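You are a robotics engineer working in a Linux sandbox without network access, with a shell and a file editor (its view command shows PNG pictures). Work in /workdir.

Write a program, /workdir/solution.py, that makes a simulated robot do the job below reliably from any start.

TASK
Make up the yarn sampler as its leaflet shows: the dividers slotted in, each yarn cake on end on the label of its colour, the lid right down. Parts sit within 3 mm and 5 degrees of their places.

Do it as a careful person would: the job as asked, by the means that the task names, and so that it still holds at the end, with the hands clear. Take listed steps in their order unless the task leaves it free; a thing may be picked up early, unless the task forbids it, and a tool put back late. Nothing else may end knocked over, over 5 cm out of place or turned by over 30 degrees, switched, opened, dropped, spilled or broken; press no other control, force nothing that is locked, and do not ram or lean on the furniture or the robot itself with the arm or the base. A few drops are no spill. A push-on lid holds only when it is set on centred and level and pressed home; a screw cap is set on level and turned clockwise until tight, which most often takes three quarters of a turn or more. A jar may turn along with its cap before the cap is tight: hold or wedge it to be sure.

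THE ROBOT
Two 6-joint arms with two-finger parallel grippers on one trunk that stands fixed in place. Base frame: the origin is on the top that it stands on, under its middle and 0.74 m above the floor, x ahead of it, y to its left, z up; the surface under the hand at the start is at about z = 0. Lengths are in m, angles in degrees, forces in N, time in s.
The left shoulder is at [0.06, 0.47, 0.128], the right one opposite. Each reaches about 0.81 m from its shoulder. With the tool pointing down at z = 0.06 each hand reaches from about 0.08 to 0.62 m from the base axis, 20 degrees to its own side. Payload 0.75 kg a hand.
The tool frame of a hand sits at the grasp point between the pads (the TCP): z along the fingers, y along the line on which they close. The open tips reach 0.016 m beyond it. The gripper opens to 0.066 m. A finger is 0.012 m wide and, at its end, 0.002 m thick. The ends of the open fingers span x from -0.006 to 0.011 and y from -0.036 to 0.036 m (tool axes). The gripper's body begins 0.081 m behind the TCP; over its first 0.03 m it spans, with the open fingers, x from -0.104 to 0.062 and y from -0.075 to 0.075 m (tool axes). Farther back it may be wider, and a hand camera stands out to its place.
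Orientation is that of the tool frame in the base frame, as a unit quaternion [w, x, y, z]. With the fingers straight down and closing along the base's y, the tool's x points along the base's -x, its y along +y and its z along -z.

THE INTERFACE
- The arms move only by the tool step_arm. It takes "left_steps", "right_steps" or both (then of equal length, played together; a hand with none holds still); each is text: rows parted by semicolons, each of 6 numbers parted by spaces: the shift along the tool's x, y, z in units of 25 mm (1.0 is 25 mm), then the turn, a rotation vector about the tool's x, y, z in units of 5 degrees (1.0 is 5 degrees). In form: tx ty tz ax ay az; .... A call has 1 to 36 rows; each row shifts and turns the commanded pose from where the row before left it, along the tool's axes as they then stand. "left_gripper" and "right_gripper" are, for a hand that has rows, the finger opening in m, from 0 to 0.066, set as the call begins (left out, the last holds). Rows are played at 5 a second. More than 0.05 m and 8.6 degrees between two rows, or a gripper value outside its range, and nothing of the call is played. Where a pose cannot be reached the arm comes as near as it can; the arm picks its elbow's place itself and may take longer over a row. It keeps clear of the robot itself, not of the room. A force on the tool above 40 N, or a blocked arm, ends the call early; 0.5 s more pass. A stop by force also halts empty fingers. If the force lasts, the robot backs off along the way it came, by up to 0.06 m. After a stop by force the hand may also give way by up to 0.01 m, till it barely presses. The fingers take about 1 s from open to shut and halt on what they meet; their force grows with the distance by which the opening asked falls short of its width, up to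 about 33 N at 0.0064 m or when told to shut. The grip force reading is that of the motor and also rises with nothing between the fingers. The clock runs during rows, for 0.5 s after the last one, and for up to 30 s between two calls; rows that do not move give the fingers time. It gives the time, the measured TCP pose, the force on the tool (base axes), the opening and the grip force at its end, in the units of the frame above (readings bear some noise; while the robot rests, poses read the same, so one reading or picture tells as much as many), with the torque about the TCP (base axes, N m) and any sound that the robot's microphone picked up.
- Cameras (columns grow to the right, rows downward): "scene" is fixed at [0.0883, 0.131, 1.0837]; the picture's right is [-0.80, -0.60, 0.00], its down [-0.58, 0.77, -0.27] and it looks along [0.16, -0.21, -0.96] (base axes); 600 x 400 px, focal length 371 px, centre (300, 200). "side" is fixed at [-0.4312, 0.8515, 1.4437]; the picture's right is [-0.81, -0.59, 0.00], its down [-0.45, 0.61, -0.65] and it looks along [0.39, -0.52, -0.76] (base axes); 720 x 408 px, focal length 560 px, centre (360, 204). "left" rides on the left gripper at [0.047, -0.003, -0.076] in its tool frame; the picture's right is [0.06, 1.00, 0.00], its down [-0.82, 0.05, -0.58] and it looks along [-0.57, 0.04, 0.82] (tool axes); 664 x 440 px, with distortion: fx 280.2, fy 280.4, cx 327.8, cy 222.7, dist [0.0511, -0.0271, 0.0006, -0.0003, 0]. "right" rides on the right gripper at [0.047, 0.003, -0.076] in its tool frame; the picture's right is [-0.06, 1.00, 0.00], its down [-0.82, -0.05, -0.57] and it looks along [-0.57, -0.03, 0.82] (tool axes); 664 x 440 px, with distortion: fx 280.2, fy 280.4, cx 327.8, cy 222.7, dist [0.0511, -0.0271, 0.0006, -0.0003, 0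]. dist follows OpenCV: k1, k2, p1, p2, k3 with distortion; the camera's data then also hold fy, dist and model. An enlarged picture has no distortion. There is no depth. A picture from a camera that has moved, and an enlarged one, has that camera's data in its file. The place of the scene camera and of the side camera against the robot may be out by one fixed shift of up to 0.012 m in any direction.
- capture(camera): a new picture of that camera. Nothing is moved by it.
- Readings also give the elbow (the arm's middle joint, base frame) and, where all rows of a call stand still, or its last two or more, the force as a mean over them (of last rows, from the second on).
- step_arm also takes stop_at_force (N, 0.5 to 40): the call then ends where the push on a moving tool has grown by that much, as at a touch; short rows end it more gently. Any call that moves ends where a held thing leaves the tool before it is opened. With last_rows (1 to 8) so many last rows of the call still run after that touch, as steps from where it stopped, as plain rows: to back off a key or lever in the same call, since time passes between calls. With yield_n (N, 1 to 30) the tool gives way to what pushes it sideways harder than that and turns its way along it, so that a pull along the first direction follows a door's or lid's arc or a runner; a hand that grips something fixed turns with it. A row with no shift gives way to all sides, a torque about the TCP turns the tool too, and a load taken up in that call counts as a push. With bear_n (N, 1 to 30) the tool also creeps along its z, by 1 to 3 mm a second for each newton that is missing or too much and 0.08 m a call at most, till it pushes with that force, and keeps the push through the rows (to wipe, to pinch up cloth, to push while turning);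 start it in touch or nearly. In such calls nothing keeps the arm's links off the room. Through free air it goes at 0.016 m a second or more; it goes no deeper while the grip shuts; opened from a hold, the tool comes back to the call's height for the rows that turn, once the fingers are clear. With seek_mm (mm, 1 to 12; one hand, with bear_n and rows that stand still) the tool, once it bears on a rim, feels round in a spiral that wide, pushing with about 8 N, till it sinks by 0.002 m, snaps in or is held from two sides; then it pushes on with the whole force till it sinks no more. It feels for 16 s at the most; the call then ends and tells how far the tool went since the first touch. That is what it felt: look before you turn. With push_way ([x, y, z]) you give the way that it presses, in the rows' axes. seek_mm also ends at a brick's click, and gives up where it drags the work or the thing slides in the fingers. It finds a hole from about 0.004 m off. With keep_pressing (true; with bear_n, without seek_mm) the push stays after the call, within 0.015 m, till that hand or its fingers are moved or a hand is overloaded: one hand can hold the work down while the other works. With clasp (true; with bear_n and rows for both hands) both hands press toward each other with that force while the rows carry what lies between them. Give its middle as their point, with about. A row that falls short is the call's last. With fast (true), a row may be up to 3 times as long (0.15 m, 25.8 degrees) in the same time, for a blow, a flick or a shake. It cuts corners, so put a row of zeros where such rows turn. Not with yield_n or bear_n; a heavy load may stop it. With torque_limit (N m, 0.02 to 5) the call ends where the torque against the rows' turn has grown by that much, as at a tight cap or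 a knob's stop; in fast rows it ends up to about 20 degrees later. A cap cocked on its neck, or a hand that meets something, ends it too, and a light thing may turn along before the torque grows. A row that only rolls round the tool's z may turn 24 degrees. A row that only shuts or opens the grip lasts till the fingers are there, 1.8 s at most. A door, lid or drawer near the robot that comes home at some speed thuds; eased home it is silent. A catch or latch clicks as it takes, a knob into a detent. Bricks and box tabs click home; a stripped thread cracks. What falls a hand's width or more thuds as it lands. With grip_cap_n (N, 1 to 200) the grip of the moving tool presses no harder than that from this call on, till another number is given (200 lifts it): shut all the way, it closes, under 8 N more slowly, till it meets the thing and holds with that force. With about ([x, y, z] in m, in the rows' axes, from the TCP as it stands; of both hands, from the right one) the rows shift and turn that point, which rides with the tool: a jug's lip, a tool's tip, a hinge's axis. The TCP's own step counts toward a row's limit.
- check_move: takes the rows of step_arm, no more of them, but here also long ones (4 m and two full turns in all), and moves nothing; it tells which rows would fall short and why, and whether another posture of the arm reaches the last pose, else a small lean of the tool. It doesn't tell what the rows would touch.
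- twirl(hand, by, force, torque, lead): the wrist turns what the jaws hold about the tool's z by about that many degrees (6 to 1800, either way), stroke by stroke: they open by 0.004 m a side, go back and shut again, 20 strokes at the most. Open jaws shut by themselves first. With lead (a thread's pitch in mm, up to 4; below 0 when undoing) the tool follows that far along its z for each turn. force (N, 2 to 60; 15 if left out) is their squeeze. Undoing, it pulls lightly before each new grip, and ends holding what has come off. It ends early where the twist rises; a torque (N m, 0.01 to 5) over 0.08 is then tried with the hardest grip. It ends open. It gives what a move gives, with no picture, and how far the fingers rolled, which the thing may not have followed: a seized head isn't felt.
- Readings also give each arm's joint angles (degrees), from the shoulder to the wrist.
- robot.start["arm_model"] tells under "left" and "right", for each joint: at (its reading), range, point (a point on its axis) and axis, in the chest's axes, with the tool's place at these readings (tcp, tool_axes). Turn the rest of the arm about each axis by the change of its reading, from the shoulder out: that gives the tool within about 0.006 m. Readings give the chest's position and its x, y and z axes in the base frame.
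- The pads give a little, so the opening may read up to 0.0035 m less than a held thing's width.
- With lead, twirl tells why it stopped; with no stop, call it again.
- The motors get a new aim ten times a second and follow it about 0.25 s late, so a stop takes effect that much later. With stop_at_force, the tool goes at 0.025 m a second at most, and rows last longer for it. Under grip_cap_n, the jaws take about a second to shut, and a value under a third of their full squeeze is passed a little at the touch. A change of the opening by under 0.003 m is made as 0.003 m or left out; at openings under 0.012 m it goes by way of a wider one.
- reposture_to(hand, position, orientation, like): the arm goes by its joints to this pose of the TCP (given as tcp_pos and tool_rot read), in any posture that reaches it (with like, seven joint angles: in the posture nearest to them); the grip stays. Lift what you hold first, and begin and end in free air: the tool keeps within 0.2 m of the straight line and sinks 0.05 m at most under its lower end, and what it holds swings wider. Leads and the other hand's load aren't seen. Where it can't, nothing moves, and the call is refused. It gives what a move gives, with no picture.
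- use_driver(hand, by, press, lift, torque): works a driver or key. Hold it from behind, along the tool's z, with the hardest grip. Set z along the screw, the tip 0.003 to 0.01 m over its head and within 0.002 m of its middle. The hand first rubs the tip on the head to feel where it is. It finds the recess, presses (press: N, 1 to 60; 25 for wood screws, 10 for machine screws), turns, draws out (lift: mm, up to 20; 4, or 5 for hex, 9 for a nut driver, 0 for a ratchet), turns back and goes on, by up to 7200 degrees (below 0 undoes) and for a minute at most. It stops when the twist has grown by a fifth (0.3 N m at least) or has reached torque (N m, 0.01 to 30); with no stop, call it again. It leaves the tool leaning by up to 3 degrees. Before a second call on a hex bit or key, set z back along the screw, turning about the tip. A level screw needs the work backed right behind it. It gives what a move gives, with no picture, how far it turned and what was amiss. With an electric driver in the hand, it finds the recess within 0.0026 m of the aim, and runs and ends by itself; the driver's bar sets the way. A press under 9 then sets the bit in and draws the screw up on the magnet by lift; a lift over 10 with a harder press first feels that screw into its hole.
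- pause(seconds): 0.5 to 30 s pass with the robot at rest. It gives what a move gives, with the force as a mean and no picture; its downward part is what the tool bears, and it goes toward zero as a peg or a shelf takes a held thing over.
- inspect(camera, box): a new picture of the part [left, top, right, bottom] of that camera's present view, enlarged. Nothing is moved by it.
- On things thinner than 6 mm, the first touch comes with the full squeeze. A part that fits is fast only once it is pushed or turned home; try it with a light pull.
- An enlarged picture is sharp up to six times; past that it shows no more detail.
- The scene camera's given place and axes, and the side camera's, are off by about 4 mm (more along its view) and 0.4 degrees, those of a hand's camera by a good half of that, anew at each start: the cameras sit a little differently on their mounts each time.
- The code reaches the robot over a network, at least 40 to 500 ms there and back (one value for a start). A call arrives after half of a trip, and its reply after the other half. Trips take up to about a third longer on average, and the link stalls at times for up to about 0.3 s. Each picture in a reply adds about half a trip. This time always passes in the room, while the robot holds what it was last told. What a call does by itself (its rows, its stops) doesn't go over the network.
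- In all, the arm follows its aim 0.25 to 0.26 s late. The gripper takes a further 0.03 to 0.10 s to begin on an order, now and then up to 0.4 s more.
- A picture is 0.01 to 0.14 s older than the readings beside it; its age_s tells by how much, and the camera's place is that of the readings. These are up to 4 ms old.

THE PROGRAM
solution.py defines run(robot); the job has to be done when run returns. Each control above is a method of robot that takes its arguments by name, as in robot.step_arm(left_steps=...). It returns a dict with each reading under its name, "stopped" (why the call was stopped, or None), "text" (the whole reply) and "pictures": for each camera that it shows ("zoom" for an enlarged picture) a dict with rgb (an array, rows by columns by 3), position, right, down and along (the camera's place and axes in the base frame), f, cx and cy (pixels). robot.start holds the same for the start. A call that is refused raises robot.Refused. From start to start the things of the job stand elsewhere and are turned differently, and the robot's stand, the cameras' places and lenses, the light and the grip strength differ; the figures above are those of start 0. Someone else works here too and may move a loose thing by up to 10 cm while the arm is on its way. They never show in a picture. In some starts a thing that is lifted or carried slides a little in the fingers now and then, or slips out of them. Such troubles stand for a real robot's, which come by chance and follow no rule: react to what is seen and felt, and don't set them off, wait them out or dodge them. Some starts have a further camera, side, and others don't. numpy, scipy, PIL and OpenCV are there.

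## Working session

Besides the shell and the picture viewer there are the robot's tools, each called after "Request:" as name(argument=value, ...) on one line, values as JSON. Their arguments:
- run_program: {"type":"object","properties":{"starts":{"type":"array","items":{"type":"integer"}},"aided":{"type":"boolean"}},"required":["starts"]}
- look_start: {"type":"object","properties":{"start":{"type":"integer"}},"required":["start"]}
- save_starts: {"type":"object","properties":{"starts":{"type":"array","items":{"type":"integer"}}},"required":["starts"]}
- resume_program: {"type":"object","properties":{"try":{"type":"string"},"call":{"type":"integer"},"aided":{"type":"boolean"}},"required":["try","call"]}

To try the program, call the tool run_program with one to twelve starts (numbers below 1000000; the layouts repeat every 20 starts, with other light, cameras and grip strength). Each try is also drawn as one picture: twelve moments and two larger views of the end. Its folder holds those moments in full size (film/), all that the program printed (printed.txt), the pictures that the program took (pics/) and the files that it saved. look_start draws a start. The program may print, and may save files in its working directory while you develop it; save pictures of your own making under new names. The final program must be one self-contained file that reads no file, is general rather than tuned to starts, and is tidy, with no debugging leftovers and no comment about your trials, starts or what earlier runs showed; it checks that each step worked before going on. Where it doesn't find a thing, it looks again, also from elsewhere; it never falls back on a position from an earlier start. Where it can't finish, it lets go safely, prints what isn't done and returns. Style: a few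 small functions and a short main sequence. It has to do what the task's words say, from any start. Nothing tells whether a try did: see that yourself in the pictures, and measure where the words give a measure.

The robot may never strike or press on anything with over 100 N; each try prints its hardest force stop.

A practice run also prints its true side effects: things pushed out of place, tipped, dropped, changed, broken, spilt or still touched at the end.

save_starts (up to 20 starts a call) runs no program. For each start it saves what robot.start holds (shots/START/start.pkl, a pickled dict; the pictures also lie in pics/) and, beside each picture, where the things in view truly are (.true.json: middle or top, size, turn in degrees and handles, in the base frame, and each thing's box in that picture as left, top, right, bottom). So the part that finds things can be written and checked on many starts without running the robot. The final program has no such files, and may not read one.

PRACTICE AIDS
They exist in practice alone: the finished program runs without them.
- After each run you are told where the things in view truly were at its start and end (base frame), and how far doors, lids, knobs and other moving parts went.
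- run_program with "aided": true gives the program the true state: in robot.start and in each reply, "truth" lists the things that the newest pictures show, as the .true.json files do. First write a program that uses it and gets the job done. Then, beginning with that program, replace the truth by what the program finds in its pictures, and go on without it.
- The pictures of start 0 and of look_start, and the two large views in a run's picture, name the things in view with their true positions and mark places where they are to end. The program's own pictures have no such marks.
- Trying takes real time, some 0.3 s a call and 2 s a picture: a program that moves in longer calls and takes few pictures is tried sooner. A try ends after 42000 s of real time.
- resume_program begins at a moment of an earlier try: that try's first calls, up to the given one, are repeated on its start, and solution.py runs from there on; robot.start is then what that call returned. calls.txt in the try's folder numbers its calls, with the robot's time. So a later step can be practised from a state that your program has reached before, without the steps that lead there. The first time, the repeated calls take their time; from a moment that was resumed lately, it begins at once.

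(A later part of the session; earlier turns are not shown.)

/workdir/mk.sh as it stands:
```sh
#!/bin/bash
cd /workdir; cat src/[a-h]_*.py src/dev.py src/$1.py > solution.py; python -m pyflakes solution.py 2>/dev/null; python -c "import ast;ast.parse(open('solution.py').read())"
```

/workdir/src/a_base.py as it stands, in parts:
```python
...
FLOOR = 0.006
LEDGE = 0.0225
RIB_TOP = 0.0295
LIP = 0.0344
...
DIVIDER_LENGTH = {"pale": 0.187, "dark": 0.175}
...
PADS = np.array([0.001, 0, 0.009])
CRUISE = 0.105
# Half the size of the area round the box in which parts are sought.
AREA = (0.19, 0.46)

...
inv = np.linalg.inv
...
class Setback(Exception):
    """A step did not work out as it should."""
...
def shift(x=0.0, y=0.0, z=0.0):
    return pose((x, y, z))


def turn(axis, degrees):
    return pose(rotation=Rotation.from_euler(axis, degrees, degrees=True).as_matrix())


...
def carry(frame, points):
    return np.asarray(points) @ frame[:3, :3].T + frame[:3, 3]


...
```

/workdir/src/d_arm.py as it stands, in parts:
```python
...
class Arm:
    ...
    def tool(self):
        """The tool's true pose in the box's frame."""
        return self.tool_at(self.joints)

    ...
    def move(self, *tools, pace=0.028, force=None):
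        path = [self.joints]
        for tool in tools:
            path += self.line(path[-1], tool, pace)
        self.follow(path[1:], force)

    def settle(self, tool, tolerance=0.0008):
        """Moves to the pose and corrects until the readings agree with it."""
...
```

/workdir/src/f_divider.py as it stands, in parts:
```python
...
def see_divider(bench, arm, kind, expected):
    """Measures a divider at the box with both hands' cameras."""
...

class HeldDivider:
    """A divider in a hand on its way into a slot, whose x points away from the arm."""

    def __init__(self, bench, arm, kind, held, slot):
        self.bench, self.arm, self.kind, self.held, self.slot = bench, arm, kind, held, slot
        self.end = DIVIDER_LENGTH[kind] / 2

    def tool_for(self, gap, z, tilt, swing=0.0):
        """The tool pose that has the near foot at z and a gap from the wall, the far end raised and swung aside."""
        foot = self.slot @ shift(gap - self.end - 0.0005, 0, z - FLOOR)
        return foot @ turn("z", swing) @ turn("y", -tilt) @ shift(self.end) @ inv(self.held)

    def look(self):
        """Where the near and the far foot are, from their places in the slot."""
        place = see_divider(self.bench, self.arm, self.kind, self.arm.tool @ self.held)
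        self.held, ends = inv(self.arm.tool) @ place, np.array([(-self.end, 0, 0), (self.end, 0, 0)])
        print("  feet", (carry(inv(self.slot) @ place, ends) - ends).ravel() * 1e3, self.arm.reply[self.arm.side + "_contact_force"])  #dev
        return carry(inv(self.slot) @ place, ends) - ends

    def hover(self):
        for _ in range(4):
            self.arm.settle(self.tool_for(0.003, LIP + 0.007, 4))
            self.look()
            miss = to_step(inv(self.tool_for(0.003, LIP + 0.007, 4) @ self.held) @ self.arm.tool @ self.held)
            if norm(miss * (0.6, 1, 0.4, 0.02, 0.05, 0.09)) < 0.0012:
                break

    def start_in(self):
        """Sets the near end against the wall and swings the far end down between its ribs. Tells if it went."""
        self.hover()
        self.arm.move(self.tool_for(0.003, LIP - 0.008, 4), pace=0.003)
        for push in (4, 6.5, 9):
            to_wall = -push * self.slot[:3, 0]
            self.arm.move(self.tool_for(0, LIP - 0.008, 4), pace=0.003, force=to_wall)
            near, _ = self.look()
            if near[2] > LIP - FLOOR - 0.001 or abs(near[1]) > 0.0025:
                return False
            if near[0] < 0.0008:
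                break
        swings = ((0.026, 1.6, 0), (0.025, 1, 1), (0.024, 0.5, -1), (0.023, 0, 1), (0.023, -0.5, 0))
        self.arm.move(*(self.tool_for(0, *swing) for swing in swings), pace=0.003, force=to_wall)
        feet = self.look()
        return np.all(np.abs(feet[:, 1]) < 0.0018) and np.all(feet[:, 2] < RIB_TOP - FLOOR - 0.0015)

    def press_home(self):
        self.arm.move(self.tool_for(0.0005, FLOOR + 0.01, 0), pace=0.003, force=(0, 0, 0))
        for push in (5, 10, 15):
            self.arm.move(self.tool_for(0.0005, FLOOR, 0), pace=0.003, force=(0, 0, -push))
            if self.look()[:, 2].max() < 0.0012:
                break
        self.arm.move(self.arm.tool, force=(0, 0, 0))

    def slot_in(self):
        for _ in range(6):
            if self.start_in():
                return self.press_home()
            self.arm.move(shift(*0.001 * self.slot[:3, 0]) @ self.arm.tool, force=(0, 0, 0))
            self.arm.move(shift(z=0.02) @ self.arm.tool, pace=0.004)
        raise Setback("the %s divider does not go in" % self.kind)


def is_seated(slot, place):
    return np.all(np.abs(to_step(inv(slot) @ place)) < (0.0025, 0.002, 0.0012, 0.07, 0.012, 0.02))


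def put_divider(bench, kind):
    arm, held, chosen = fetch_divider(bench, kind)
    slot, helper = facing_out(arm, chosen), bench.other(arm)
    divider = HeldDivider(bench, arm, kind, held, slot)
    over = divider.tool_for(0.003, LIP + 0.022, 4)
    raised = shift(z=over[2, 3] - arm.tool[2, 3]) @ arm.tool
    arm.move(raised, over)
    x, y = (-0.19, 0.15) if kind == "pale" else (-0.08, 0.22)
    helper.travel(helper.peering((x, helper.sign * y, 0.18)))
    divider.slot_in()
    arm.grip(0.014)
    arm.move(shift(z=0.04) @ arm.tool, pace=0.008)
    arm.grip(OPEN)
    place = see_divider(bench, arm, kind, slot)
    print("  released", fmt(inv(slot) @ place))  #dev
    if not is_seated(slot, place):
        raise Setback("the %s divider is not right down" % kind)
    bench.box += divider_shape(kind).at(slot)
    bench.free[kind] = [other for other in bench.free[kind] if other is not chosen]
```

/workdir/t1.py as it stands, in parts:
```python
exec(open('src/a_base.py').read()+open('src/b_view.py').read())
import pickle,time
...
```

Request:
run_program(starts=[19,4,1])

```text
start 19: the program ran to its end; ended at 844 s after 485 calls; force stops 0; side effects: none; picture: runs/015_start19/film.png
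truly, at the start (base frame, m): pale divider middle [0.198, 0.068, 0.027], turned -90.0 degrees; dark divider middle [0.475, 0.068, 0.027], turned -90.0 degrees; pale divider middle [0.198, -0.156, 0.027], turned -90.0 degrees; dark divider middle [0.475, -0.156, 0.027], turned -90.0 degrees; sample cake middle [0.333, -0.383, 0.033], turned -90.0 degrees; sample cake middle [0.415, -0.219, 0.033], turned -50.0 degrees; sample cake middle [0.251, -0.301, 0.033], turned -10.0 degrees; sample cake middle [0.415, -0.383, 0.033], turned 30.0 degrees; sample cake middle [0.251, -0.219, 0.033], turned 70.0 degrees; sample cake middle [0.333, -0.219, 0.033], turned 110.0 degrees; sample cake middle [0.415, -0.301, 0.033], turned 150.0 degrees; sample cake middle [0.251, -0.383, 0.033], turned -170.0 degrees; sample cake middle [0.333, -0.301, 0.033], turned -130.0 degrees; sampler lid middle [0.335, 0.221, 0.041], turned -90.0 degrees; yellow baby jumper middle [0.622, 0.741, 0.029], its own corners (two of the hem, then the upper outer ends) [[0.58, 0.812, 0.006], [0.688, 0.631, 0.009], [0.673, 0.771, 0.008], [0.665, 0.769, 0.005]], the middle of its top edge [0.659, 0.798, 0.019], 21% lying open; finishing basket middle [0.625, 0.725, 0.04], turned -90.0 degrees
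truly, at the end (base frame, m): pale divider middle [0.303, -0.045, 0.032], turned -90.0 degrees; dark divider middle [0.333, -0.013, 0.032], turned 0.0 degrees; pale divider middle [0.363, -0.045, 0.032], turned -90.0 degrees; dark divider middle [0.333, -0.077, 0.032], turned 180.0 degrees; sample cake middle [0.332, -0.383, 0.033], turned -90.0 degrees; sample cake middle [0.414, -0.219, 0.033], turned -50.0 degrees; sample cake middle [0.25, -0.301, 0.033], turned -10.0 degrees; sample cake middle [0.414, -0.383, 0.033], turned 30.0 degrees; sample cake middle [0.25, -0.22, 0.033], turned 70.0 degrees; sample cake middle [0.332, -0.219, 0.033], turned 110.0 degrees; sample cake middle [0.414, -0.301, 0.033], turned 150.0 degrees; sample cake middle [0.25, -0.384, 0.033], turned -170.0 degrees; sample cake middle [0.332, -0.301, 0.033], turned -130.0 degrees; sampler lid middle [0.334, 0.221, 0.041], turned -90.0 degrees; yellow baby jumper middle [0.622, 0.741, 0.029], its own corners (two of the hem, then the upper outer ends) [[0.58, 0.812, 0.006], [0.688, 0.631, 0.009], [0.673, 0.771, 0.008], [0.665, 0.769, 0.005]], the middle of its top edge [0.659, 0.798, 0.019], 21% lying open; finishing basket middle [0.625, 0.725, 0.04], turned -90.0 degrees
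 0.02  0.  ]
    locate right 0.83 [ 0.05  0.09  0.16  0.01 -0.    0.  ]
    seen 0.82 vs expected [ 0.25 -0.1  -0.01  0.05  0.23 -0.63]
  feet [ 0.16 -0.49 20.76  0.06 -5.86 22.58] [5.7, 10.5, 1.9]
    locate left 0.76 [ 0.27 -0.37  0.49 -0.06 -0.06 -0.03]
    locate right 0.82 [-0.18  0.29  0.17 -0.01 -0.02  0.05]
    seen 0.76 vs expected [-0.23 -0.18 -0.22 -0.34 -0.12  0.33]
  feet [ 3.03 -0.83 35.92  2.52 -0.67 49.21] [1.0, -1.4, 2.1]
    first share 0.67
    locate left 0.67 [-0.14  0.4  -0.28  0.05  0.04  0.  ]
    locate right 0.82 [-0.08  0.    0.03 -0.    0.01  0.01]
    seen 0.79 vs expected [-0.35  0.21  0.25  0.35  1.37  0.47]
  feet [ 0.28 -0.16 19.36  0.02  1.77 28.78] [8.5, -1.7, 2.3]
    first share 0.68
    locate left 0.67 [-0.26 -0.46 -0.01 -0.02  0.02 -0.01]
    locate right 0.82 [ 0.11 -0.07  0.01 -0.01 -0.02  0.01]
    seen 0.85 vs expected [ 0.43  0.11 -0.21  0.18 -0.96 -0.45]
  feet [ 0.06  0.03 18.79 -0.02 -2.88 22.99] [1.2, 10.1, 3.8]
    locate left 0.71 [ 0.06 -0.22  0.17 -0.02 -0.02 -0.  ]
    locate right 0.82 [-0.07  0.07 -0.06 -0.02 -0.    0.02]
    seen 0.71 vs expected [ 0.39  0.04  0.16  0.09 -0.53  0.02]
  feet [ 3.46 -0.7  35.11  2.87 -1.02 49.48] [-1.8, 0.5, -0.8]
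    locate left 0.75 [ 0.29  0.14  0.12  0.01 -0.01  0.01]
    locate right 0.81 [ 0.06 -0.17 -0.17 -0.03  0.   -0.  ]
    seen 0.76 vs expected [-0.32 -0.01  0.08 -0.05  0.    0.  ]
  feet [ 2.94  0.02 34.97  2.51 -0.08 47.23] [4.1, -7.9, -1.0]
    first share 0.69
    locate left 0.69 [ 0.06  0.58 -0.23  0.04  0.02  0.  ]
    locate right 0.80 [-0.04  0.04  0.07  0.01  0.01 -0.01]
    seen 0.84 vs expected [ 0.01 -0.04  0.17 -0.05 -0.02  0.11]
  feet [ 0.4  -0.22 19.79 -0.1  -0.72 32.95] [11.2, -12.1, 0.3]
    first share 0.68
    locate left 0.68 [-0.28 -0.14 -0.33 -0.02  0.02  0.01]
    locate right 0.81 [ 0.05  0.02  0.1   0.01 -0.   -0.01]
    seen 0.79 vs expected [-0.21  0.02 -0.39 -0.03  0.47  0.23]
  feet [-0.51 -0.16 19.24 -0.51 -0.23 18.57] [1.1, 12.1, 1.9]
    first share 0.56
    locate left 0.64 [ 0.08 -0.51  0.51 -0.06 -0.02 -0.  ]
    locate right 0.78 [ 0.02 -0.14 -0.1  -0.01 -0.    0.  ]
    seen 0.77 vs expected [ 0.03 -0.06  0.2   0.08 -0.   -0.11]
  feet [-0.6   0.18  0.58 -0.6   0.3   0.09] [-3.9, 7.6, 5.5]
    locate left 0.78 [-0.12 -0.25 -0.17  0.02  0.01 -0.  ]
    locate right 0.79 [-0.01 -0.11 -0.05 -0.   -0.   -0.01]
    seen 0.82 vs expected [-0.97  0.9   0.43  0.4   0.21  0.12]
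  released [-0.61  0.22  0.29  0.36  0.18  0.07]

start 4: the program ran to its end; ended at 551 s after 371 calls; force stops 0; side effects: none; picture: runs/015_start4/film.png
truly, at the start (base frame, m): pale divider middle [0.198, 0.068, 0.027], turned -90.0 degrees; dark divider middle [0.475, 0.068, 0.027], turned -90.0 degrees; pale divider middle [0.198, -0.156, 0.027], turned -90.0 degrees; dark divider middle [0.475, -0.156, 0.027], turned -90.0 degrees; sample cake middle [0.333, -0.383, 0.033], turned -90.0 degrees; sample cake middle [0.415, -0.219, 0.033], turned -50.0 degrees; sample cake middle [0.251, -0.301, 0.033], turned -10.0 degrees; sample cake middle [0.415, -0.383, 0.033], turned 30.0 degrees; sample cake middle [0.251, -0.219, 0.033], turned 70.0 degrees; sample cake middle [0.333, -0.219, 0.033], turned 110.0 degrees; sample cake middle [0.415, -0.301, 0.033], turned 150.0 degrees; sample cake middle [0.251, -0.383, 0.033], turned -170.0 degrees; sample cake middle [0.334, -0.317, 0.033], turned 177.0 degrees; sampler lid middle [0.335, 0.221, 0.041], turned -90.0 degrees; finishing basket middle [0.625, 0.725, 0.04], turned -90.0 degrees; yellow baby jumper middle [0.622, 0.741, 0.029], its own corners (two of the hem, then the upper outer ends) [[0.581, 0.812, 0.006], [0.688, 0.63, 0.009], [0.673, 0.77, 0.008], [0.665, 0.769, 0.005]], the middle of its top edge [0.659, 0.798, 0.019], 21% lying open
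truly, at the end (base frame, m): pale divider middle [0.364, -0.044, 0.032], turned -90.0 degrees; dark divider middle [0.334, -0.012, 0.032], turned 0.0 degrees; pale divider middle [0.304, -0.044, 0.032], turned -90.0 degrees; dark divider middle [0.334, -0.076, 0.032], turned -180.0 degrees; sample cake middle [0.333, -0.383, 0.033], turned -90.0 degrees; sample cake middle [0.415, -0.219, 0.033], turned -50.0 degrees; sample cake middle [0.251, -0.301, 0.033], turned -10.0 degrees; sample cake middle [0.415, -0.383, 0.033], turned 30.0 degrees; sample cake middle [0.251, -0.219, 0.033], turned 70.0 degrees; sample cake middle [0.333, -0.219, 0.033], turned 110.0 degrees; sample cake middle [0.415, -0.301, 0.033], turned 150.0 degrees; sample cake middle [0.251, -0.383, 0.033], turned -170.0 degrees; sample cake middle [0.334, -0.317, 0.033], turned 177.0 degrees; sampler lid middle [0.335, 0.221, 0.041], turned -90.0 degrees; yellow baby jumper middle [0.622, 0.741, 0.029], its own corners (two of the hem, then the upper outer ends) [[0.581, 0.812, 0.006], [0.688, 0.63, 0.009], [0.673, 0.77, 0.008], [0.665, 0.769, 0.005]], the middle of its top edge [0.659, 0.798, 0.019], 21% lying open; finishing basket middle [0.625, 0.725, 0.04], turned -90.0 degrees
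.  ]
    first share 0.67
    locate left 0.67 [ 0.59 -0.16 -0.53  0.13  0.11 -0.1 ]
    locate right 0.80 [ 0.3  -0.13  1.11  0.07  0.03 -0.03]
    seen 0.81 vs expected [-3.18  0.48  2.09  0.57  0.41  0.19]
  feet [ 0.54  0.79 37.84  0.19  1.5  48.86] [0.9, -1.3, 4.1]
    locate left 0.73 [0.09 0.16 0.37 0.02 0.04 0.01]
    locate right 0.83 [ 0.28 -0.05  0.2  -0.01  0.    0.01]
    seen 0.74 vs expected [ 0.17  0.02  0.31  0.16 -0.05  0.01]
  feet [ 2.77 -0.54 36.04  2.35 -0.48 48.18] [0.1, -0.3, -3.3]
    first share 0.59
    locate left 0.72 [ 0.12 -0.91 -0.1  -0.05  0.06 -0.  ]
    locate right 0.82 [ 0.03 -0.12  0.11 -0.    0.    0.  ]
    seen 0.79 vs expected [-0.31 -0.01 -0.16  0.01  0.53  0.12]
  feet [ 0.33 -0.55 20.96 -0.04 -0.52 32.31] [9.3, -3.7, 3.9]
    locate left 0.71 [-0.2   0.07 -0.18  0.02  0.07  0.02]
    locate right 0.83 [-0.06 -0.02  0.08  0.   -0.    0.01]
    seen 0.76 vs expected [-0.08 -0.08  0.04 -0.17 -0.09  0.19]
  feet [-0.25 -0.59 20.82 -0.26 -1.5  22.5 ] [1.3, 12.2, 2.0]
    locate left 0.74 [ 0.28  0.74  0.02  0.06 -0.01  0.02]
    locate right 0.81 [-0.13  0.02  0.01 -0.01  0.01  0.01]
    seen 0.77 vs expected [ 0.39  0.1  -0.    0.22 -0.55 -0.29]
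  feet [ 2.94  1.72 33.82  2.38  0.53 47.75] [1.2, -2.1, 1.3]
    locate left 0.71 [-0.11  0.05  0.14  0.01  0.   -0.  ]
    locate right 0.82 [ 0.02 -0.04 -0.01 -0.01  0.01 -0.  ]
    seen 0.78 vs expected [ 0.05  0.04 -0.06  0.03  0.02  0.  ]
  feet [ 3.31 -0.42 35.37  2.87 -0.61 47.86] [1.7, -4.4, 2.2]
    locate left 0.72 [-0.08 -0.54  0.   -0.06  0.01 -0.02]
    locate right 0.85 [ 0.06 -0.04  0.1   0.01  0.   -0.01]
    seen 0.77 vs expected [-0.23 -0.03 -0.11 -0.06  0.   -0.05]
  feet [ 0.32 -0.53 21.77 -0.2  -1.3  35.3 ] [8.2, -3.9, 4.9]
    locate left 0.71 [-0.05 -0.02 -0.05 -0.02  0.05 -0.  ]
    locate right 0.82 [-0.02 -0.02  0.08  0.01 -0.   -0.  ]
    seen 0.81 vs expected [-0.3  -0.14  0.33 -0.19  0.77  0.34]
  feet [-0.35 -0.54 21.48 -0.36 -0.61 20.64] [1.1, 10.9, 1.2]
    first share 0.60
    locate left 0.60 [-0.39 -0.17  0.16  0.    0.06 -0.01]
    locate right 0.79 [ 0.2  -0.39 -0.19 -0.02  0.01 -0.01]
    seen 0.78 vs expected [-0.22 -0.01  0.02  0.15  0.22 -0.02]
  feet [-0.51  0.36  0.55 -0.51  0.32  0.12] [-3.2, 4.8, 8.5]
    locate left 0.77 [ 0.35  0.33 -0.31  0.04  0.03  0.04]
    locate right 0.79 [-0.08 -0.14 -0.01 -0.    0.    0.02]
    seen 0.77 vs expected [-1.15  0.01  0.49  0.26  0.11 -0.01]
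  released [-0.55  0.33  0.28  0.31  0.15  0.02]

start 1: the program crashed; ended at 367 s after 253 calls; force stops 0; side effects: ys long0 is still touched; picture: runs/015_start1/film.png
truly, at the start (base frame, m): pale divider middle [0.198, 0.068, 0.027], turned -90.0 degrees; dark divider middle [0.475, 0.068, 0.027], turned -90.0 degrees; pale divider middle [0.198, -0.156, 0.027], turned -90.0 degrees; dark divider middle [0.475, -0.156, 0.027], turned -90.0 degrees; sample cake middle [0.333, -0.383, 0.033], turned -90.0 degrees; sample cake middle [0.415, -0.219, 0.033], turned -50.0 degrees; sample cake middle [0.251, -0.301, 0.033], turned -10.0 degrees; sample cake middle [0.415, -0.383, 0.033], turned 30.0 degrees; sample cake middle [0.251, -0.219, 0.033], turned 70.0 degrees; sample cake middle [0.333, -0.219, 0.033], turned 110.0 degrees; sample cake middle [0.415, -0.301, 0.033], turned 150.0 degrees; sample cake middle [0.251, -0.383, 0.033], turned -170.0 degrees; sample cake middle [0.333, -0.301, 0.033], turned -130.0 degrees; sampler lid middle [0.335, 0.25, 0.041], turned -172.0 degrees; sampler box middle [0.335, -0.044, 0.028], turned -90.0 degrees; sampler board middle [0.34, -0.044, 0.011], turned -90.0 degrees
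truly, at the end (base frame, m): pale divider middle [0.303, -0.042, 0.073], turned -90.0 degrees; dark divider middle [0.475, 0.068, 0.027], turned -90.0 degrees; pale divider middle [0.198, -0.156, 0.027], turned -90.0 degrees; dark divider middle [0.475, -0.156, 0.027], turned -90.0 degrees; sample cake middle [0.333, -0.383, 0.033], turned -90.0 degrees; sample cake middle [0.415, -0.219, 0.033], turned -50.0 degrees; sample cake middle [0.251, -0.301, 0.033], turned -10.0 degrees; sample cake middle [0.415, -0.383, 0.033], turned 30.0 degrees; sample cake middle [0.251, -0.219, 0.033], turned 70.0 degrees; sample cake middle [0.333, -0.219, 0.033], turned 110.0 degrees; sample cake middle [0.415, -0.301, 0.033], turned 150.0 degrees; sample cake middle [0.251, -0.383, 0.033], turned -170.0 degrees; sample cake middle [0.333, -0.301, 0.033], turned -130.0 degrees; sampler lid middle [0.335, 0.25, 0.041], turned -172.0 degrees; sampler box middle [0.335, -0.043, 0.028], turned -90.0 degrees; sampler board middle [0.34, -0.044, 0.011], turned -90.0 degrees
5 [ 0.11 -0.53  0.99 -0.13 -0.06 -0.01]
    locate right 0.82 [ 0.3   0.63  0.58  0.04 -0.05  0.04]
    seen 0.81 vs expected [-0.14  0.08 -0.2   0.03 -0.54  0.2 ]
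  feet [ 2.51 -0.85 34.64  1.84 -0.23 50.41] [2.1, -4.3, 2.6]
    locate left 0.86 [-0.08  0.19 -0.04  0.02 -0.    0.01]
    locate right 0.81 [-0.05 -0.11 -0.15 -0.    0.01 -0.01]
    seen 0.83 vs expected [-0.07 -0.13  0.16 -0.05  0.04 -0.1 ]
  feet [-0.4  -1.21 23.18 -0.93 -1.25 37.31] [6.5, -21.7, 2.2]
    locate left 0.89 [ 0.05  0.08  0.22 -0.01 -0.01  0.01]
    locate right 0.81 [ 0.14  0.11  0.04  0.   -0.01  0.01]
    seen 0.79 vs expected [ 0.13 -0.15  0.03  0.06  0.07 -0.03]
  feet [-0.85 -1.76 22.64 -0.85 -1.23 21.59] [-5.5, 4.6, 1.6]
    locate left 0.89 [-0.09 -0.17 -0.02 -0.01  0.01  0.  ]
    locate right 0.82 [ 0.06 -0.03  0.04 -0.01 -0.02  0.01]
    seen 0.83 vs expected [ 0.59  0.38 -0.2   0.07 -1.35  0.1 ]
  feet [ 2.37 -0.92 33.06  1.55 -0.45 50.54] [5.5, -12.6, -1.1]
    locate left 0.85 [-0.07  0.08 -0.11  0.02  0.01 -0.01]
    locate right 0.84 [ 0.03 -0.01 -0.03 -0.01 -0.01 -0.  ]
    seen 0.83 vs expected [ 0.08 -0.02 -0.06  0.01 -0.03  0.02]
  feet [ 2.14  0.27 35.74  1.65 -0.26 49.27] [-5.0, 10.3, -1.8]
    locate left 0.89 [ 0.15  0.14 -0.03  0.01 -0.    0.01]
    locate right 0.83 [-0.02 -0.01 -0.04  0.    0.01 -0.  ]
    seen 0.79 vs expected [-0.01  0.    0.1   0.03 -0.07 -0.27]
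  feet [-0.12 -0.03 20.49 -0.63 -0.87 34.29] [3.1, -13.3, -2.7]
    locate left 0.94 [-0.17  0.12  0.17 -0.    0.01  0.  ]
    locate right 0.80 [ 0.04 -0.   -0.01  0.    0.   -0.  ]
    seen 0.80 vs expected [ 0.91 -0.31 -0.14 -0.06 -1.76  0.3 ]
  feet [-0.6  -0.67 20.68 -0.69  1.85 25.87] [-6.3, 7.0, 1.0]
Traceback (most recent call last):
  File "solution.py", line 995, in run
    def run(robot): dev_run(body,robot)
                    ~~~~~~~^^^^^^^^^^^^
  File "solution.py", line 982, in dev_run
    try: body(spy)
         ~~~~^^^^^
  File "solution.py", line 993, in body
    put_divider(bench,kind)
    ~~~~~~~~~~~^^^^^^^^^^^^
  File "solution.py", line 930, in put_divider
    divider.slot_in()
    ~~~~~~~~~~~~~~~^^
  File "solution.py", line 914, in slot_in
    raise Setback("the %s divider does not go in" % self.kind)
<run_path>.Setback: the pale divider does not go in
```

```bash
cd /workdir && for s in 1 19 4; do echo "#### $s"; grep "==\|feet\|!!\|picked\|released" runs/015_start$s/printed.txt | cut -c1-90; done
```

```text
#### 1
== pale 45
  picked pale left lean 8 width 0.0026 [ 0.53  0.    0.39  0.   -0.    0.  ]
  feet [-2.39  0.8  35.63 -2.88  1.44 49.1 ] [3.3, -9.8, -1.6]
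  feet [ 2.45 -0.34 34.98  1.98 -1.17 48.16] [1.3, -1.8, 2.3]
  feet [-0.41 -0.02 22.5  -0.95 -1.02 36.59] [5.5, -17.6, 0.5]
  feet [-0.65 -0.18 20.83 -0.65  0.47 22.32] [-4.3, 2.0, 0.3]
  feet [ 2.18 -0.63 35.3   1.69 -0.1  48.87] [1.9, -4.3, 3.0]
  feet [-0.29  0.28 21.72 -0.73  0.14 34.56] [6.1, -17.8, -0.1]
  feet [-0.57  0.15 21.33 -0.6   1.07 24.15] [-0.7, -5.6, 3.7]
  feet [ 1.39 -1.83 36.28  0.95 -1.28 49.14] [-5.4, 9.3, -2.6]
  feet [ 0.12 -2.1  33.88 -0.22 -2.44 45.07] [0.8, -0.6, -2.7]
  feet [ 1.04 -0.86 35.09  0.63 -1.   47.47] [5.2, -8.3, -1.3]
  feet [ 1.9  -1.11 35.77  1.45 -0.66 48.73] [0.6, -2.5, 1.0]
  feet [-0.25  3.2  22.63 -0.85  1.96 37.53] [3.3, -13.6, -0.8]
  feet [ 0.72 -2.93 32.72  0.25  0.5  45.5 ] [-3.2, 7.2, -1.2]
  feet [ 1.13 -1.28 36.72  0.74 -0.86 48.8 ] [-3.5, 5.7, -2.8]
  feet [ 1.21 -0.86 34.65  0.78 -0.93 47.39] [2.2, -3.9, 2.6]
  feet [ 1.66 -1.52 37.33  1.28 -0.88 49.21] [-6.1, 13.7, -1.8]
  feet [-0.23  2.63 22.35 -0.69  1.67 35.41] [7.3, -21.2, 2.2]
  feet [ 2.51 -0.85 34.64  1.84 -0.23 50.41] [2.1, -4.3, 2.6]
  feet [-0.4  -1.21 23.18 -0.93 -1.25 37.31] [6.5, -21.7, 2.2]
  feet [-0.85 -1.76 22.64 -0.85 -1.23 21.59] [-5.5, 4.6, 1.6]
  feet [ 2.37 -0.92 33.06  1.55 -0.45 50.54] [5.5, -12.6, -1.1]
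  feet [ 2.14  0.27 35.74  1.65 -0.26 49.27] [-5.0, 10.3, -1.8]
  feet [-0.12 -0.03 20.49 -0.63 -0.87 34.29] [3.1, -13.3, -2.7]
  feet [-0.6  -0.67 20.68 -0.69  1.85 25.87] [-6.3, 7.0, 1.0]
#### 19
== pale 45
  picked pale left lean 8 width 0.003 [-0.23  0.   -0.01  0.   -0.    0.  ]
  feet [ 0.24  1.49 35.74 -0.22  1.59 48.85] [-1.5, 1.3, -1.6]
  feet [ 2.01  1.28 36.58  1.56  0.78 49.54] [-1.3, 1.7, -3.3]
  feet [ 0.49 -0.08 16.71 -0.29 -2.14 33.64] [6.1, -20.2, -1.0]
  feet [-0.11 -0.17 16.58 -0.31  1.39 25.09] [-5.3, 4.6, -0.1]
  feet [ 2.48  0.32 34.98  2.    0.5  48.43] [2.3, -6.4, -1.7]
  feet [-0.1   0.75 21.34 -0.69  0.01 36.15] [5.5, -18.1, 3.4]
  feet [-0.66  0.57 20.81 -0.67  1.   21.06] [-4.4, 4.7, 1.7]
  feet [-0.53 -0.27 -0.17 -0.53 -0.26 -0.63] [-3.1, 7.0, 7.0]
  released [-0.48 -0.23 -0.46  0.37  0.07 -0.06]
== pale 110
  picked pale right lean 4 width 0.0032 [ 0.47  0.    0.63  0.   -0.    0.  ]
  feet [-0.62  1.48 37.05 -1.08  0.11 50.17] [-1.0, -2.7, -4.4]
  feet [ 2.61 -0.31 34.82  2.14  0.14 47.98] [-4.4, -3.9, 0.4]
  feet [ 2.19 -1.45 19.01  1.36  2.18 36.25] [7.4, 17.4, -0.3]
  feet [ 1.62 -0.16 19.72  0.11  2.49 43.34] [-5.1, 2.7, 0.0]
  feet [-2.62 -0.59 19.82 -3.93 -0.63 41.88] [-6.7, 2.7, -1.1]
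  feet [-1.6  -0.38 18.92 -1.8  -0.62 27.4 ] [-7.1, 6.1, 1.5]
  feet [ 2.23  2.81 35.55  1.71 -3.33 48.08] [-1.7, -1.6, 0.6]
  feet [ 2.2   0.05 35.84  1.79 -0.02 48.29] [-5.6, -9.1, -2.0]
  feet [-0.12 -0.84 21.49 -0.63  1.24 35.11] [1.1, 9.8, -1.4]
  feet [-0.41 -0.4  21.4  -0.44 -2.98 22.97] [-6.8, -2.4, 2.0]
  feet [ 2.83  0.77 34.08  2.26 -1.03 48.47] [8.6, 12.8, 0.6]
  feet [-0.12 -2.26 23.36 -0.63 -2.15 37.18] [5.3, 15.2, 0.0]
  feet [-0.62 -2.29 23.09 -0.63 -1.49 21.35] [-7.0, -1.3, 2.4]
  feet [ 2.68 -0.35 36.32  2.2  -1.56 49.69] [-1.2, -3.6, -3.3]
  feet [ 2.61 -0.31 35.5   2.14 -0.   48.67] [1.2, 0.3, -2.8]
  feet [ 0.14  0.38 20.2  -0.35  1.57 33.68] [5.6, 15.7, -1.0]
  feet [-0.31 -0.2  19.63 -0.36 -3.38 23.03] [-7.0, -2.5, 1.2]
  feet [ 2.56 -1.39 34.29  2.05 -0.   47.99] [9.1, 12.7, 0.5]
  feet [-0.2  -1.43 22.67 -0.65 -2.9  35.58] [2.6, 12.4, 0.5]
  feet [-0.58 -0.45 22.98 -0.59 -2.11 21.93] [-7.2, -4.8, 2.0]
  feet [ 2.95 -0.51 36.59  2.49 -0.8  49.67] [-8.3, -10.2, -2.0]
  feet [ 0.15 -0.18 19.62 -0.34  0.26 33.1 ] [5.1, 15.7, -0.7]
  feet [-0.51 -0.31 19.18 -0.51 -0.93 19.45] [-7.6, -2.4, 0.7]
  feet [-0.39  0.25  0.49 -0.39  0.16  0.02] [4.2, 7.6, 12.5]
  released [-0.61  0.18  0.3  -0.5   0.15 -0.04]
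== dark 286
  picked dark right lean 4 width 0.003 [-1.49  0.    0.11  0.   -0.    0.  ]
  feet [ 5.17 -0.14 34.86  4.69 -0.35 47.87] [5.3, 6.3, 0.4]
  feet [ 3.34 -0.22 36.86  2.94 -0.87 48.73] [-5.1, -6.9, -1.2]
  feet [-0.05  0.51 22.87 -0.2  -0.99 29.98] [6.3, -1.5, 1.7]
  feet [-0.23 -0.18 20.45 -0.29  3.27 22.96] [4.8, -1.1, 5.3]
  feet [ 2.07  0.39 36.04  1.59  0.16 48.89] [0.7, 0.4, 2.3]
  feet [ 0.09  0.62 21.04 -0.17 -1.03 30.47] [11.5, 4.5, 3.4]
  feet [-0.2   0.31 20.21 -0.22  1.61 22.59] [5.0, -1.2, 8.7]
  feet [ 3.4  -1.13 34.3   2.78  0.71 48.88] [-3.7, -5.7, -0.5]
  feet [ 3.08  0.47 36.27  2.63  0.35 48.85] [-6.7, -7.8, -1.9]
  feet [ 0.33  0.12 20.97 -0.2   0.05 34.61] [9.4, 3.7, -1.4]
  feet [-0.51  0.24 19.98 -0.53 -0.62 17.11] [5.1, -1.7, 2.8]
  feet [-0.66  0.02  0.44 -0.66 -0.04  0.06] [-2.6, -2.4, 9.9]
  released [-0.69 -0.32  0.12 -0.56  0.15 -0.05]
== dark 390
  picked dark left lean 12 width 0.0032 [ 1.27  0.    4.47  0.   -0.    0.  ]
  feet [ 3.82  0.48 34.89  3.3   0.86 48.29] [-4.1, 8.4, -1.6]
  feet [ 2.89 -0.66 21.11  2.24  0.48 36.14] [11.4, -8.3, 0.2]
  feet [ 0.63 -0.48 20.79 -0.06 -3.16 36.06] [14.5, -11.4, 1.4]
  feet [ 0.16 -0.49 20.76  0.06 -5.86 22.58] [5.7, 10.5, 1.9]
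  feet [ 3.03 -0.83 35.92  2.52 -0.67 49.21] [1.0, -1.4, 2.1]
  feet [ 0.28 -0.16 19.36  0.02  1.77 28.78] [8.5, -1.7, 2.3]
  feet [ 0.06  0.03 18.79 -0.02 -2.88 22.99] [1.2, 10.1, 3.8]
  feet [ 3.46 -0.7  35.11  2.87 -1.02 49.48] [-1.8, 0.5, -0.8]
  feet [ 2.94  0.02 34.97  2.51 -0.08 47.23] [4.1, -7.9, -1.0]
  feet [ 0.4  -0.22 19.79 -0.1  -0.72 32.95] [11.2, -12.1, 0.3]
  feet [-0.51 -0.16 19.24 -0.51 -0.23 18.57] [1.1, 12.1, 1.9]
  feet [-0.6   0.18  0.58 -0.6   0.3   0.09] [-3.9, 7.6, 5.5]
  released [-0.61  0.22  0.29  0.36  0.18  0.07]
#### 4
== pale 45
  picked pale right lean 4 width 0.0029 [ 0.18  0.   -0.9   0.   -0.    0.  ]
  feet [-2.65 -0.36 34.43 -3.06 -0.57 46.72] [3.4, 5.9, -0.6]
  feet [ 2.5  -0.09 35.6   2.   -0.18 49.19] [-4.4, -7.8, -0.7]
  feet [ 2.2   1.25 20.45  1.71  0.98 34.  ] [4.4, 15.3, -0.3]
  feet [ 2.35  0.68 19.71  1.67  0.04 35.65] [1.3, 13.9, -1.4]
  feet [ 2.38  1.03 19.84  1.   -0.56 42.4 ] [-4.0, 6.2, 0.5]
  feet [ 2.26  0.9  19.63  1.99 -4.01 28.33] [-3.3, 8.4, 2.7]
  feet [ 2.75  0.23 36.18  2.24 -0.1  49.88] [6.6, 10.8, -0.5]
  feet [-0.33 -1.14 22.25 -0.81 -0.95 35.62] [5.1, 17.5, -0.2]
  feet [-0.71 -0.76 22.03 -0.75 -0.86 18.23] [-4.5, -2.2, -0.8]
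  feet [ 2.25 -0.14 34.4   1.76 -0.22 47.98] [6.0, 11.1, 0.2]
  feet [-0.29  0.8  21.15 -0.73  2.1  33.95] [-3.7, 2.7, 0.9]
  feet [-0.82 -0.05 20.77 -0.85 -0.8  17.54] [-5.1, -1.9, 1.7]
  feet [-0.65  0.09 -0.06 -0.65  0.2  -0.62] [-0.1, -2.3, 7.6]
  released [-0.55  0.17 -0.31 -0.57  0.18  0.01]
== pale 131
  picked pale left lean 20 width 0.0031 [-0.19  0.    1.2   0.    0.    0.  ]
  feet [ 3.22 -0.8  38.18  2.83  0.39 50.23] [-2.4, 6.0, -3.5]
  feet [ 4.03 -1.09 34.68  3.53 -1.21 48.35] [2.3, -4.5, -1.6]
  feet [ 3.38 -0.82 34.88  2.9  -1.29 48.29] [4.8, -4.8, -1.9]
  feet [ 3.88 -1.09 35.81  3.39 -1.41 49.35] [4.8, -5.8, -1.7]
  feet [ 0.42  0.68 19.28 -0.06  0.81 32.7 ] [8.3, -18.7, -0.8]
  feet [-0.14  0.52 19.35 -0.21  4.22 22.98] [-4.2, -0.3, 2.7]
  feet [ 3.81 -1.2  37.18  3.37 -1.14 49.93] [9.3, -14.5, -0.5]
  feet [ 2.6  -1.06 35.09  2.11 -1.15 48.53] [2.4, -4.5, 0.9]
  feet [ 0.23  1.55 22.73 -0.34  1.75 37.3 ] [5.2, -14.8, -0.9]
  feet [-0.29  1.58 22.52 -0.3   3.42 23.06] [-7.6, 5.9, 2.9]
  feet [ 4.2  -1.65 34.54  3.62 -0.79 49.19] [9.3, -13.8, -0.5]
  feet [ 3.74 -0.6  35.41  3.27 -1.09 48.54] [-1.3, 3.6, 0.5]
  feet [ 0.61  0.45 18.56  0.09  0.88 32.5 ] [9.1, -20.7, 0.1]
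  feet [-0.28  0.37 19.65 -0.29  0.87 21.91] [-7.0, 2.4, -1.0]
  feet [ 0.04 -0.04  0.39  0.04 -0.07 -0.1 ] [-0.8, 1.3, 8.1]
  released [ 0.48 -0.35  0.32  0.35  0.16 -0.  ]
== dark 242
  picked dark right lean 4 width 0.0031 [ 0.83  0.    2.47  0.   -0.    0.  ]
  feet [ 0.58  0.33 37.31  0.25 -0.08 48.02] [-2.0, -1.5, -3.5]
  feet [ 2.13 -0.13 36.36  1.69  0.13 48.67] [-5.8, -8.1, -1.2]
  feet [ 0.33 -0.57 20.25 -0.15 -0.5  33.32] [7.9, 1.6, 3.4]
  feet [-0.41 -0.53 19.64 -0.41 -0.18 18.71] [6.2, 0.0, 4.7]
  feet [-0.52 -0.3   0.26 -0.52 -0.33  0.06] [-1.5, -0.5, 8.6]
  released [-0.59 -0.24  0.15 -0.56  0.15 -0.16]
== dark 293
  picked dark left lean 12 width 0.0031 [-0.31  0.    1.83  0.   -0.    0.  ]
  feet [ 0.54  0.79 37.84  0.19  1.5  48.86] [0.9, -1.3, 4.1]
  feet [ 2.77 -0.54 36.04  2.35 -0.48 48.18] [0.1, -0.3, -3.3]
  feet [ 0.33 -0.55 20.96 -0.04 -0.52 32.31] [9.3, -3.7, 3.9]
  feet [-0.25 -0.59 20.82 -0.26 -1.5  22.5 ] [1.3, 12.2, 2.0]
  feet [ 2.94  1.72 33.82  2.38  0.53 47.75] [1.2, -2.1, 1.3]
  feet [ 3.31 -0.42 35.37  2.87 -0.61 47.86] [1.7, -4.4, 2.2]
  feet [ 0.32 -0.53 21.77 -0.2  -1.3  35.3 ] [8.2, -3.9, 4.9]
  feet [-0.35 -0.54 21.48 -0.36 -0.61 20.64] [1.1, 10.9, 1.2]
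  feet [-0.51  0.36  0.55 -0.51  0.32  0.12] [-3.2, 4.8, 8.5]
  released [-0.55  0.33  0.28  0.31  0.15  0.02]
```

```bash
cd /workdir && python - <<'E'
p='src/f_divider.py'; s=open(p).read()
old=s[s.index("class HeldDivider"):s.index("def is_seated")]
new='''class HeldDivider:
    """A divider in a hand on its way into a slot, whose x points away from the arm."""

    def __init__(self, bench, arm, kind, held, slot):
        self.bench, self.arm, self.kind, self.held, self.slot = bench, arm, kind, held, slot
        self.length = DIVIDER_LENGTH[kind]

    def tool_for(self, near, far, gap=0.0):
        """The tool pose that has the near and the far foot at these heights, the near one a gap from its place."""
        foot = self.slot @ shift(gap - self.length / 2, 0, near - FLOOR)
        return foot @ turn("y", np.degrees((near - far) / self.length)) @ shift(self.length / 2) @ inv(self.held)

    def look(self):
        """For the near and the far foot: how far off it is along and across the slot, and its height."""
        place = see_divider(self.bench, self.arm, self.kind, self.arm.tool @ self.held)
        self.held, ends = inv(self.arm.tool) @ place, np.outer((-0.5, 0.5), (self.length, 0, 0))
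        print("  feet", (carry(inv(self.slot) @ place, ends) - ends).ravel() * 1e3, self.arm.reply[self.arm.side + "_contact_force"])  #dev
        return np.transpose(carry(inv(self.slot) @ place, ends) - ends + (0, 0, FLOOR))

    def hover(self):
        for _ in range(4):
            self.arm.settle(self.tool_for(LIP + 0.005, LIP + 0.017, 0.0025), 0.001)
            along, across, height = self.look()
            if abs(along[0] - 0.0025) < 0.0013 and np.abs(across).max() < 0.002 and height.min() > LIP:
                break

    def pass_lip(self):
        """Sets the near end against the wall and swings the far end down inside the lip. Tells if it went."""
        level = RIB_TOP + 0.001
        self.arm.move(self.tool_for(level, level + 0.012, 0.0025), pace=0.003)
        for push in (4, 6, 8):
            if self.arm.tool[2, 3] > self.tool_for(level, level + 0.012)[2, 3] + 0.0025:
                self.arm.move(self.tool_for(level, level + 0.012, 0.002), pace=0.003, force=NO_FORCE)
            to_wall = -push * self.slot[:3, 0]
            self.arm.move(self.tool_for(level, level + 0.012, -0.0005), pace=0.003, force=to_wall)
            along, across, height = self.look()
            if height[0] > LIP - 0.0008 or abs(across[0]) > 0.005:
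                return False
            if along[0] < 0.0007:
                self.arm.move(self.tool_for(level - 0.001, level - 0.004, -0.0005), pace=0.003, force=to_wall)
                return True
            self.arm.move(self.tool_for(level + 0.001, level + 0.012, 0.002), pace=0.003, force=NO_FORCE)
        return False

    def pass_ribs(self):
        """Steers each foot over the gap between its ribs and lowers it, until both are in. Tells if they are."""
        for _ in range(7):
            _, across, height = self.look()
            inside = (np.abs(across) < 0.0013) & (height < RIB_TOP - 0.002)
            if inside.all() or height.max() > LIP - 0.0008:
                return inside.all()
            aside = np.abs(across) > 0.0013
            self.arm.move(self.tool_for(*np.where(aside, RIB_TOP + 0.001, height)), pace=0.002, force=NO_FORCE)
            self.arm.move(self.tool_for(RIB_TOP - 0.006, RIB_TOP - 0.006), pace=0.003, force=NO_FORCE)
        return False

    def press_home(self):
        self.arm.move(self.tool_for(FLOOR + 0.008, FLOOR + 0.008), pace=0.003, force=NO_FORCE)
        for push in (5, 10, 15):
            self.arm.move(self.tool_for(FLOOR, FLOOR), pace=0.003, force=(0, 0, -push))
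            if self.look()[2].max() < FLOOR + 0.0012:
                break
        self.arm.move(self.arm.tool, force=NO_FORCE)

    def slot_in(self):
        for _ in range(8):
            self.hover()
            if self.pass_lip() and self.pass_ribs():
                return self.press_home()
            self.arm.move(self.arm.tool, force=NO_FORCE)
            self.arm.move(shift(z=0.015) @ self.arm.tool, pace=0.004)
        raise Setback("the %s divider does not go in" % self.kind)


'''
s=s.replace(old,new).replace("over = divider.tool_for(0.003, LIP + 0.022, 4)","over = divider.tool_for(LIP + 0.022, LIP + 0.034)")
open(p,'w').write(s)
p='src/a_base.py'; s=open(p).read()
s=s.replace("RIB_TOP = 0.0295","RIB_TOP = 0.029").replace("CRUISE = 0.105\n","CRUISE = 0.105\nNO_FORCE = (0, 0, 0)\n"); open(p,'w').write(s)
E
./mk.sh x6
```

```text
(no output)
```

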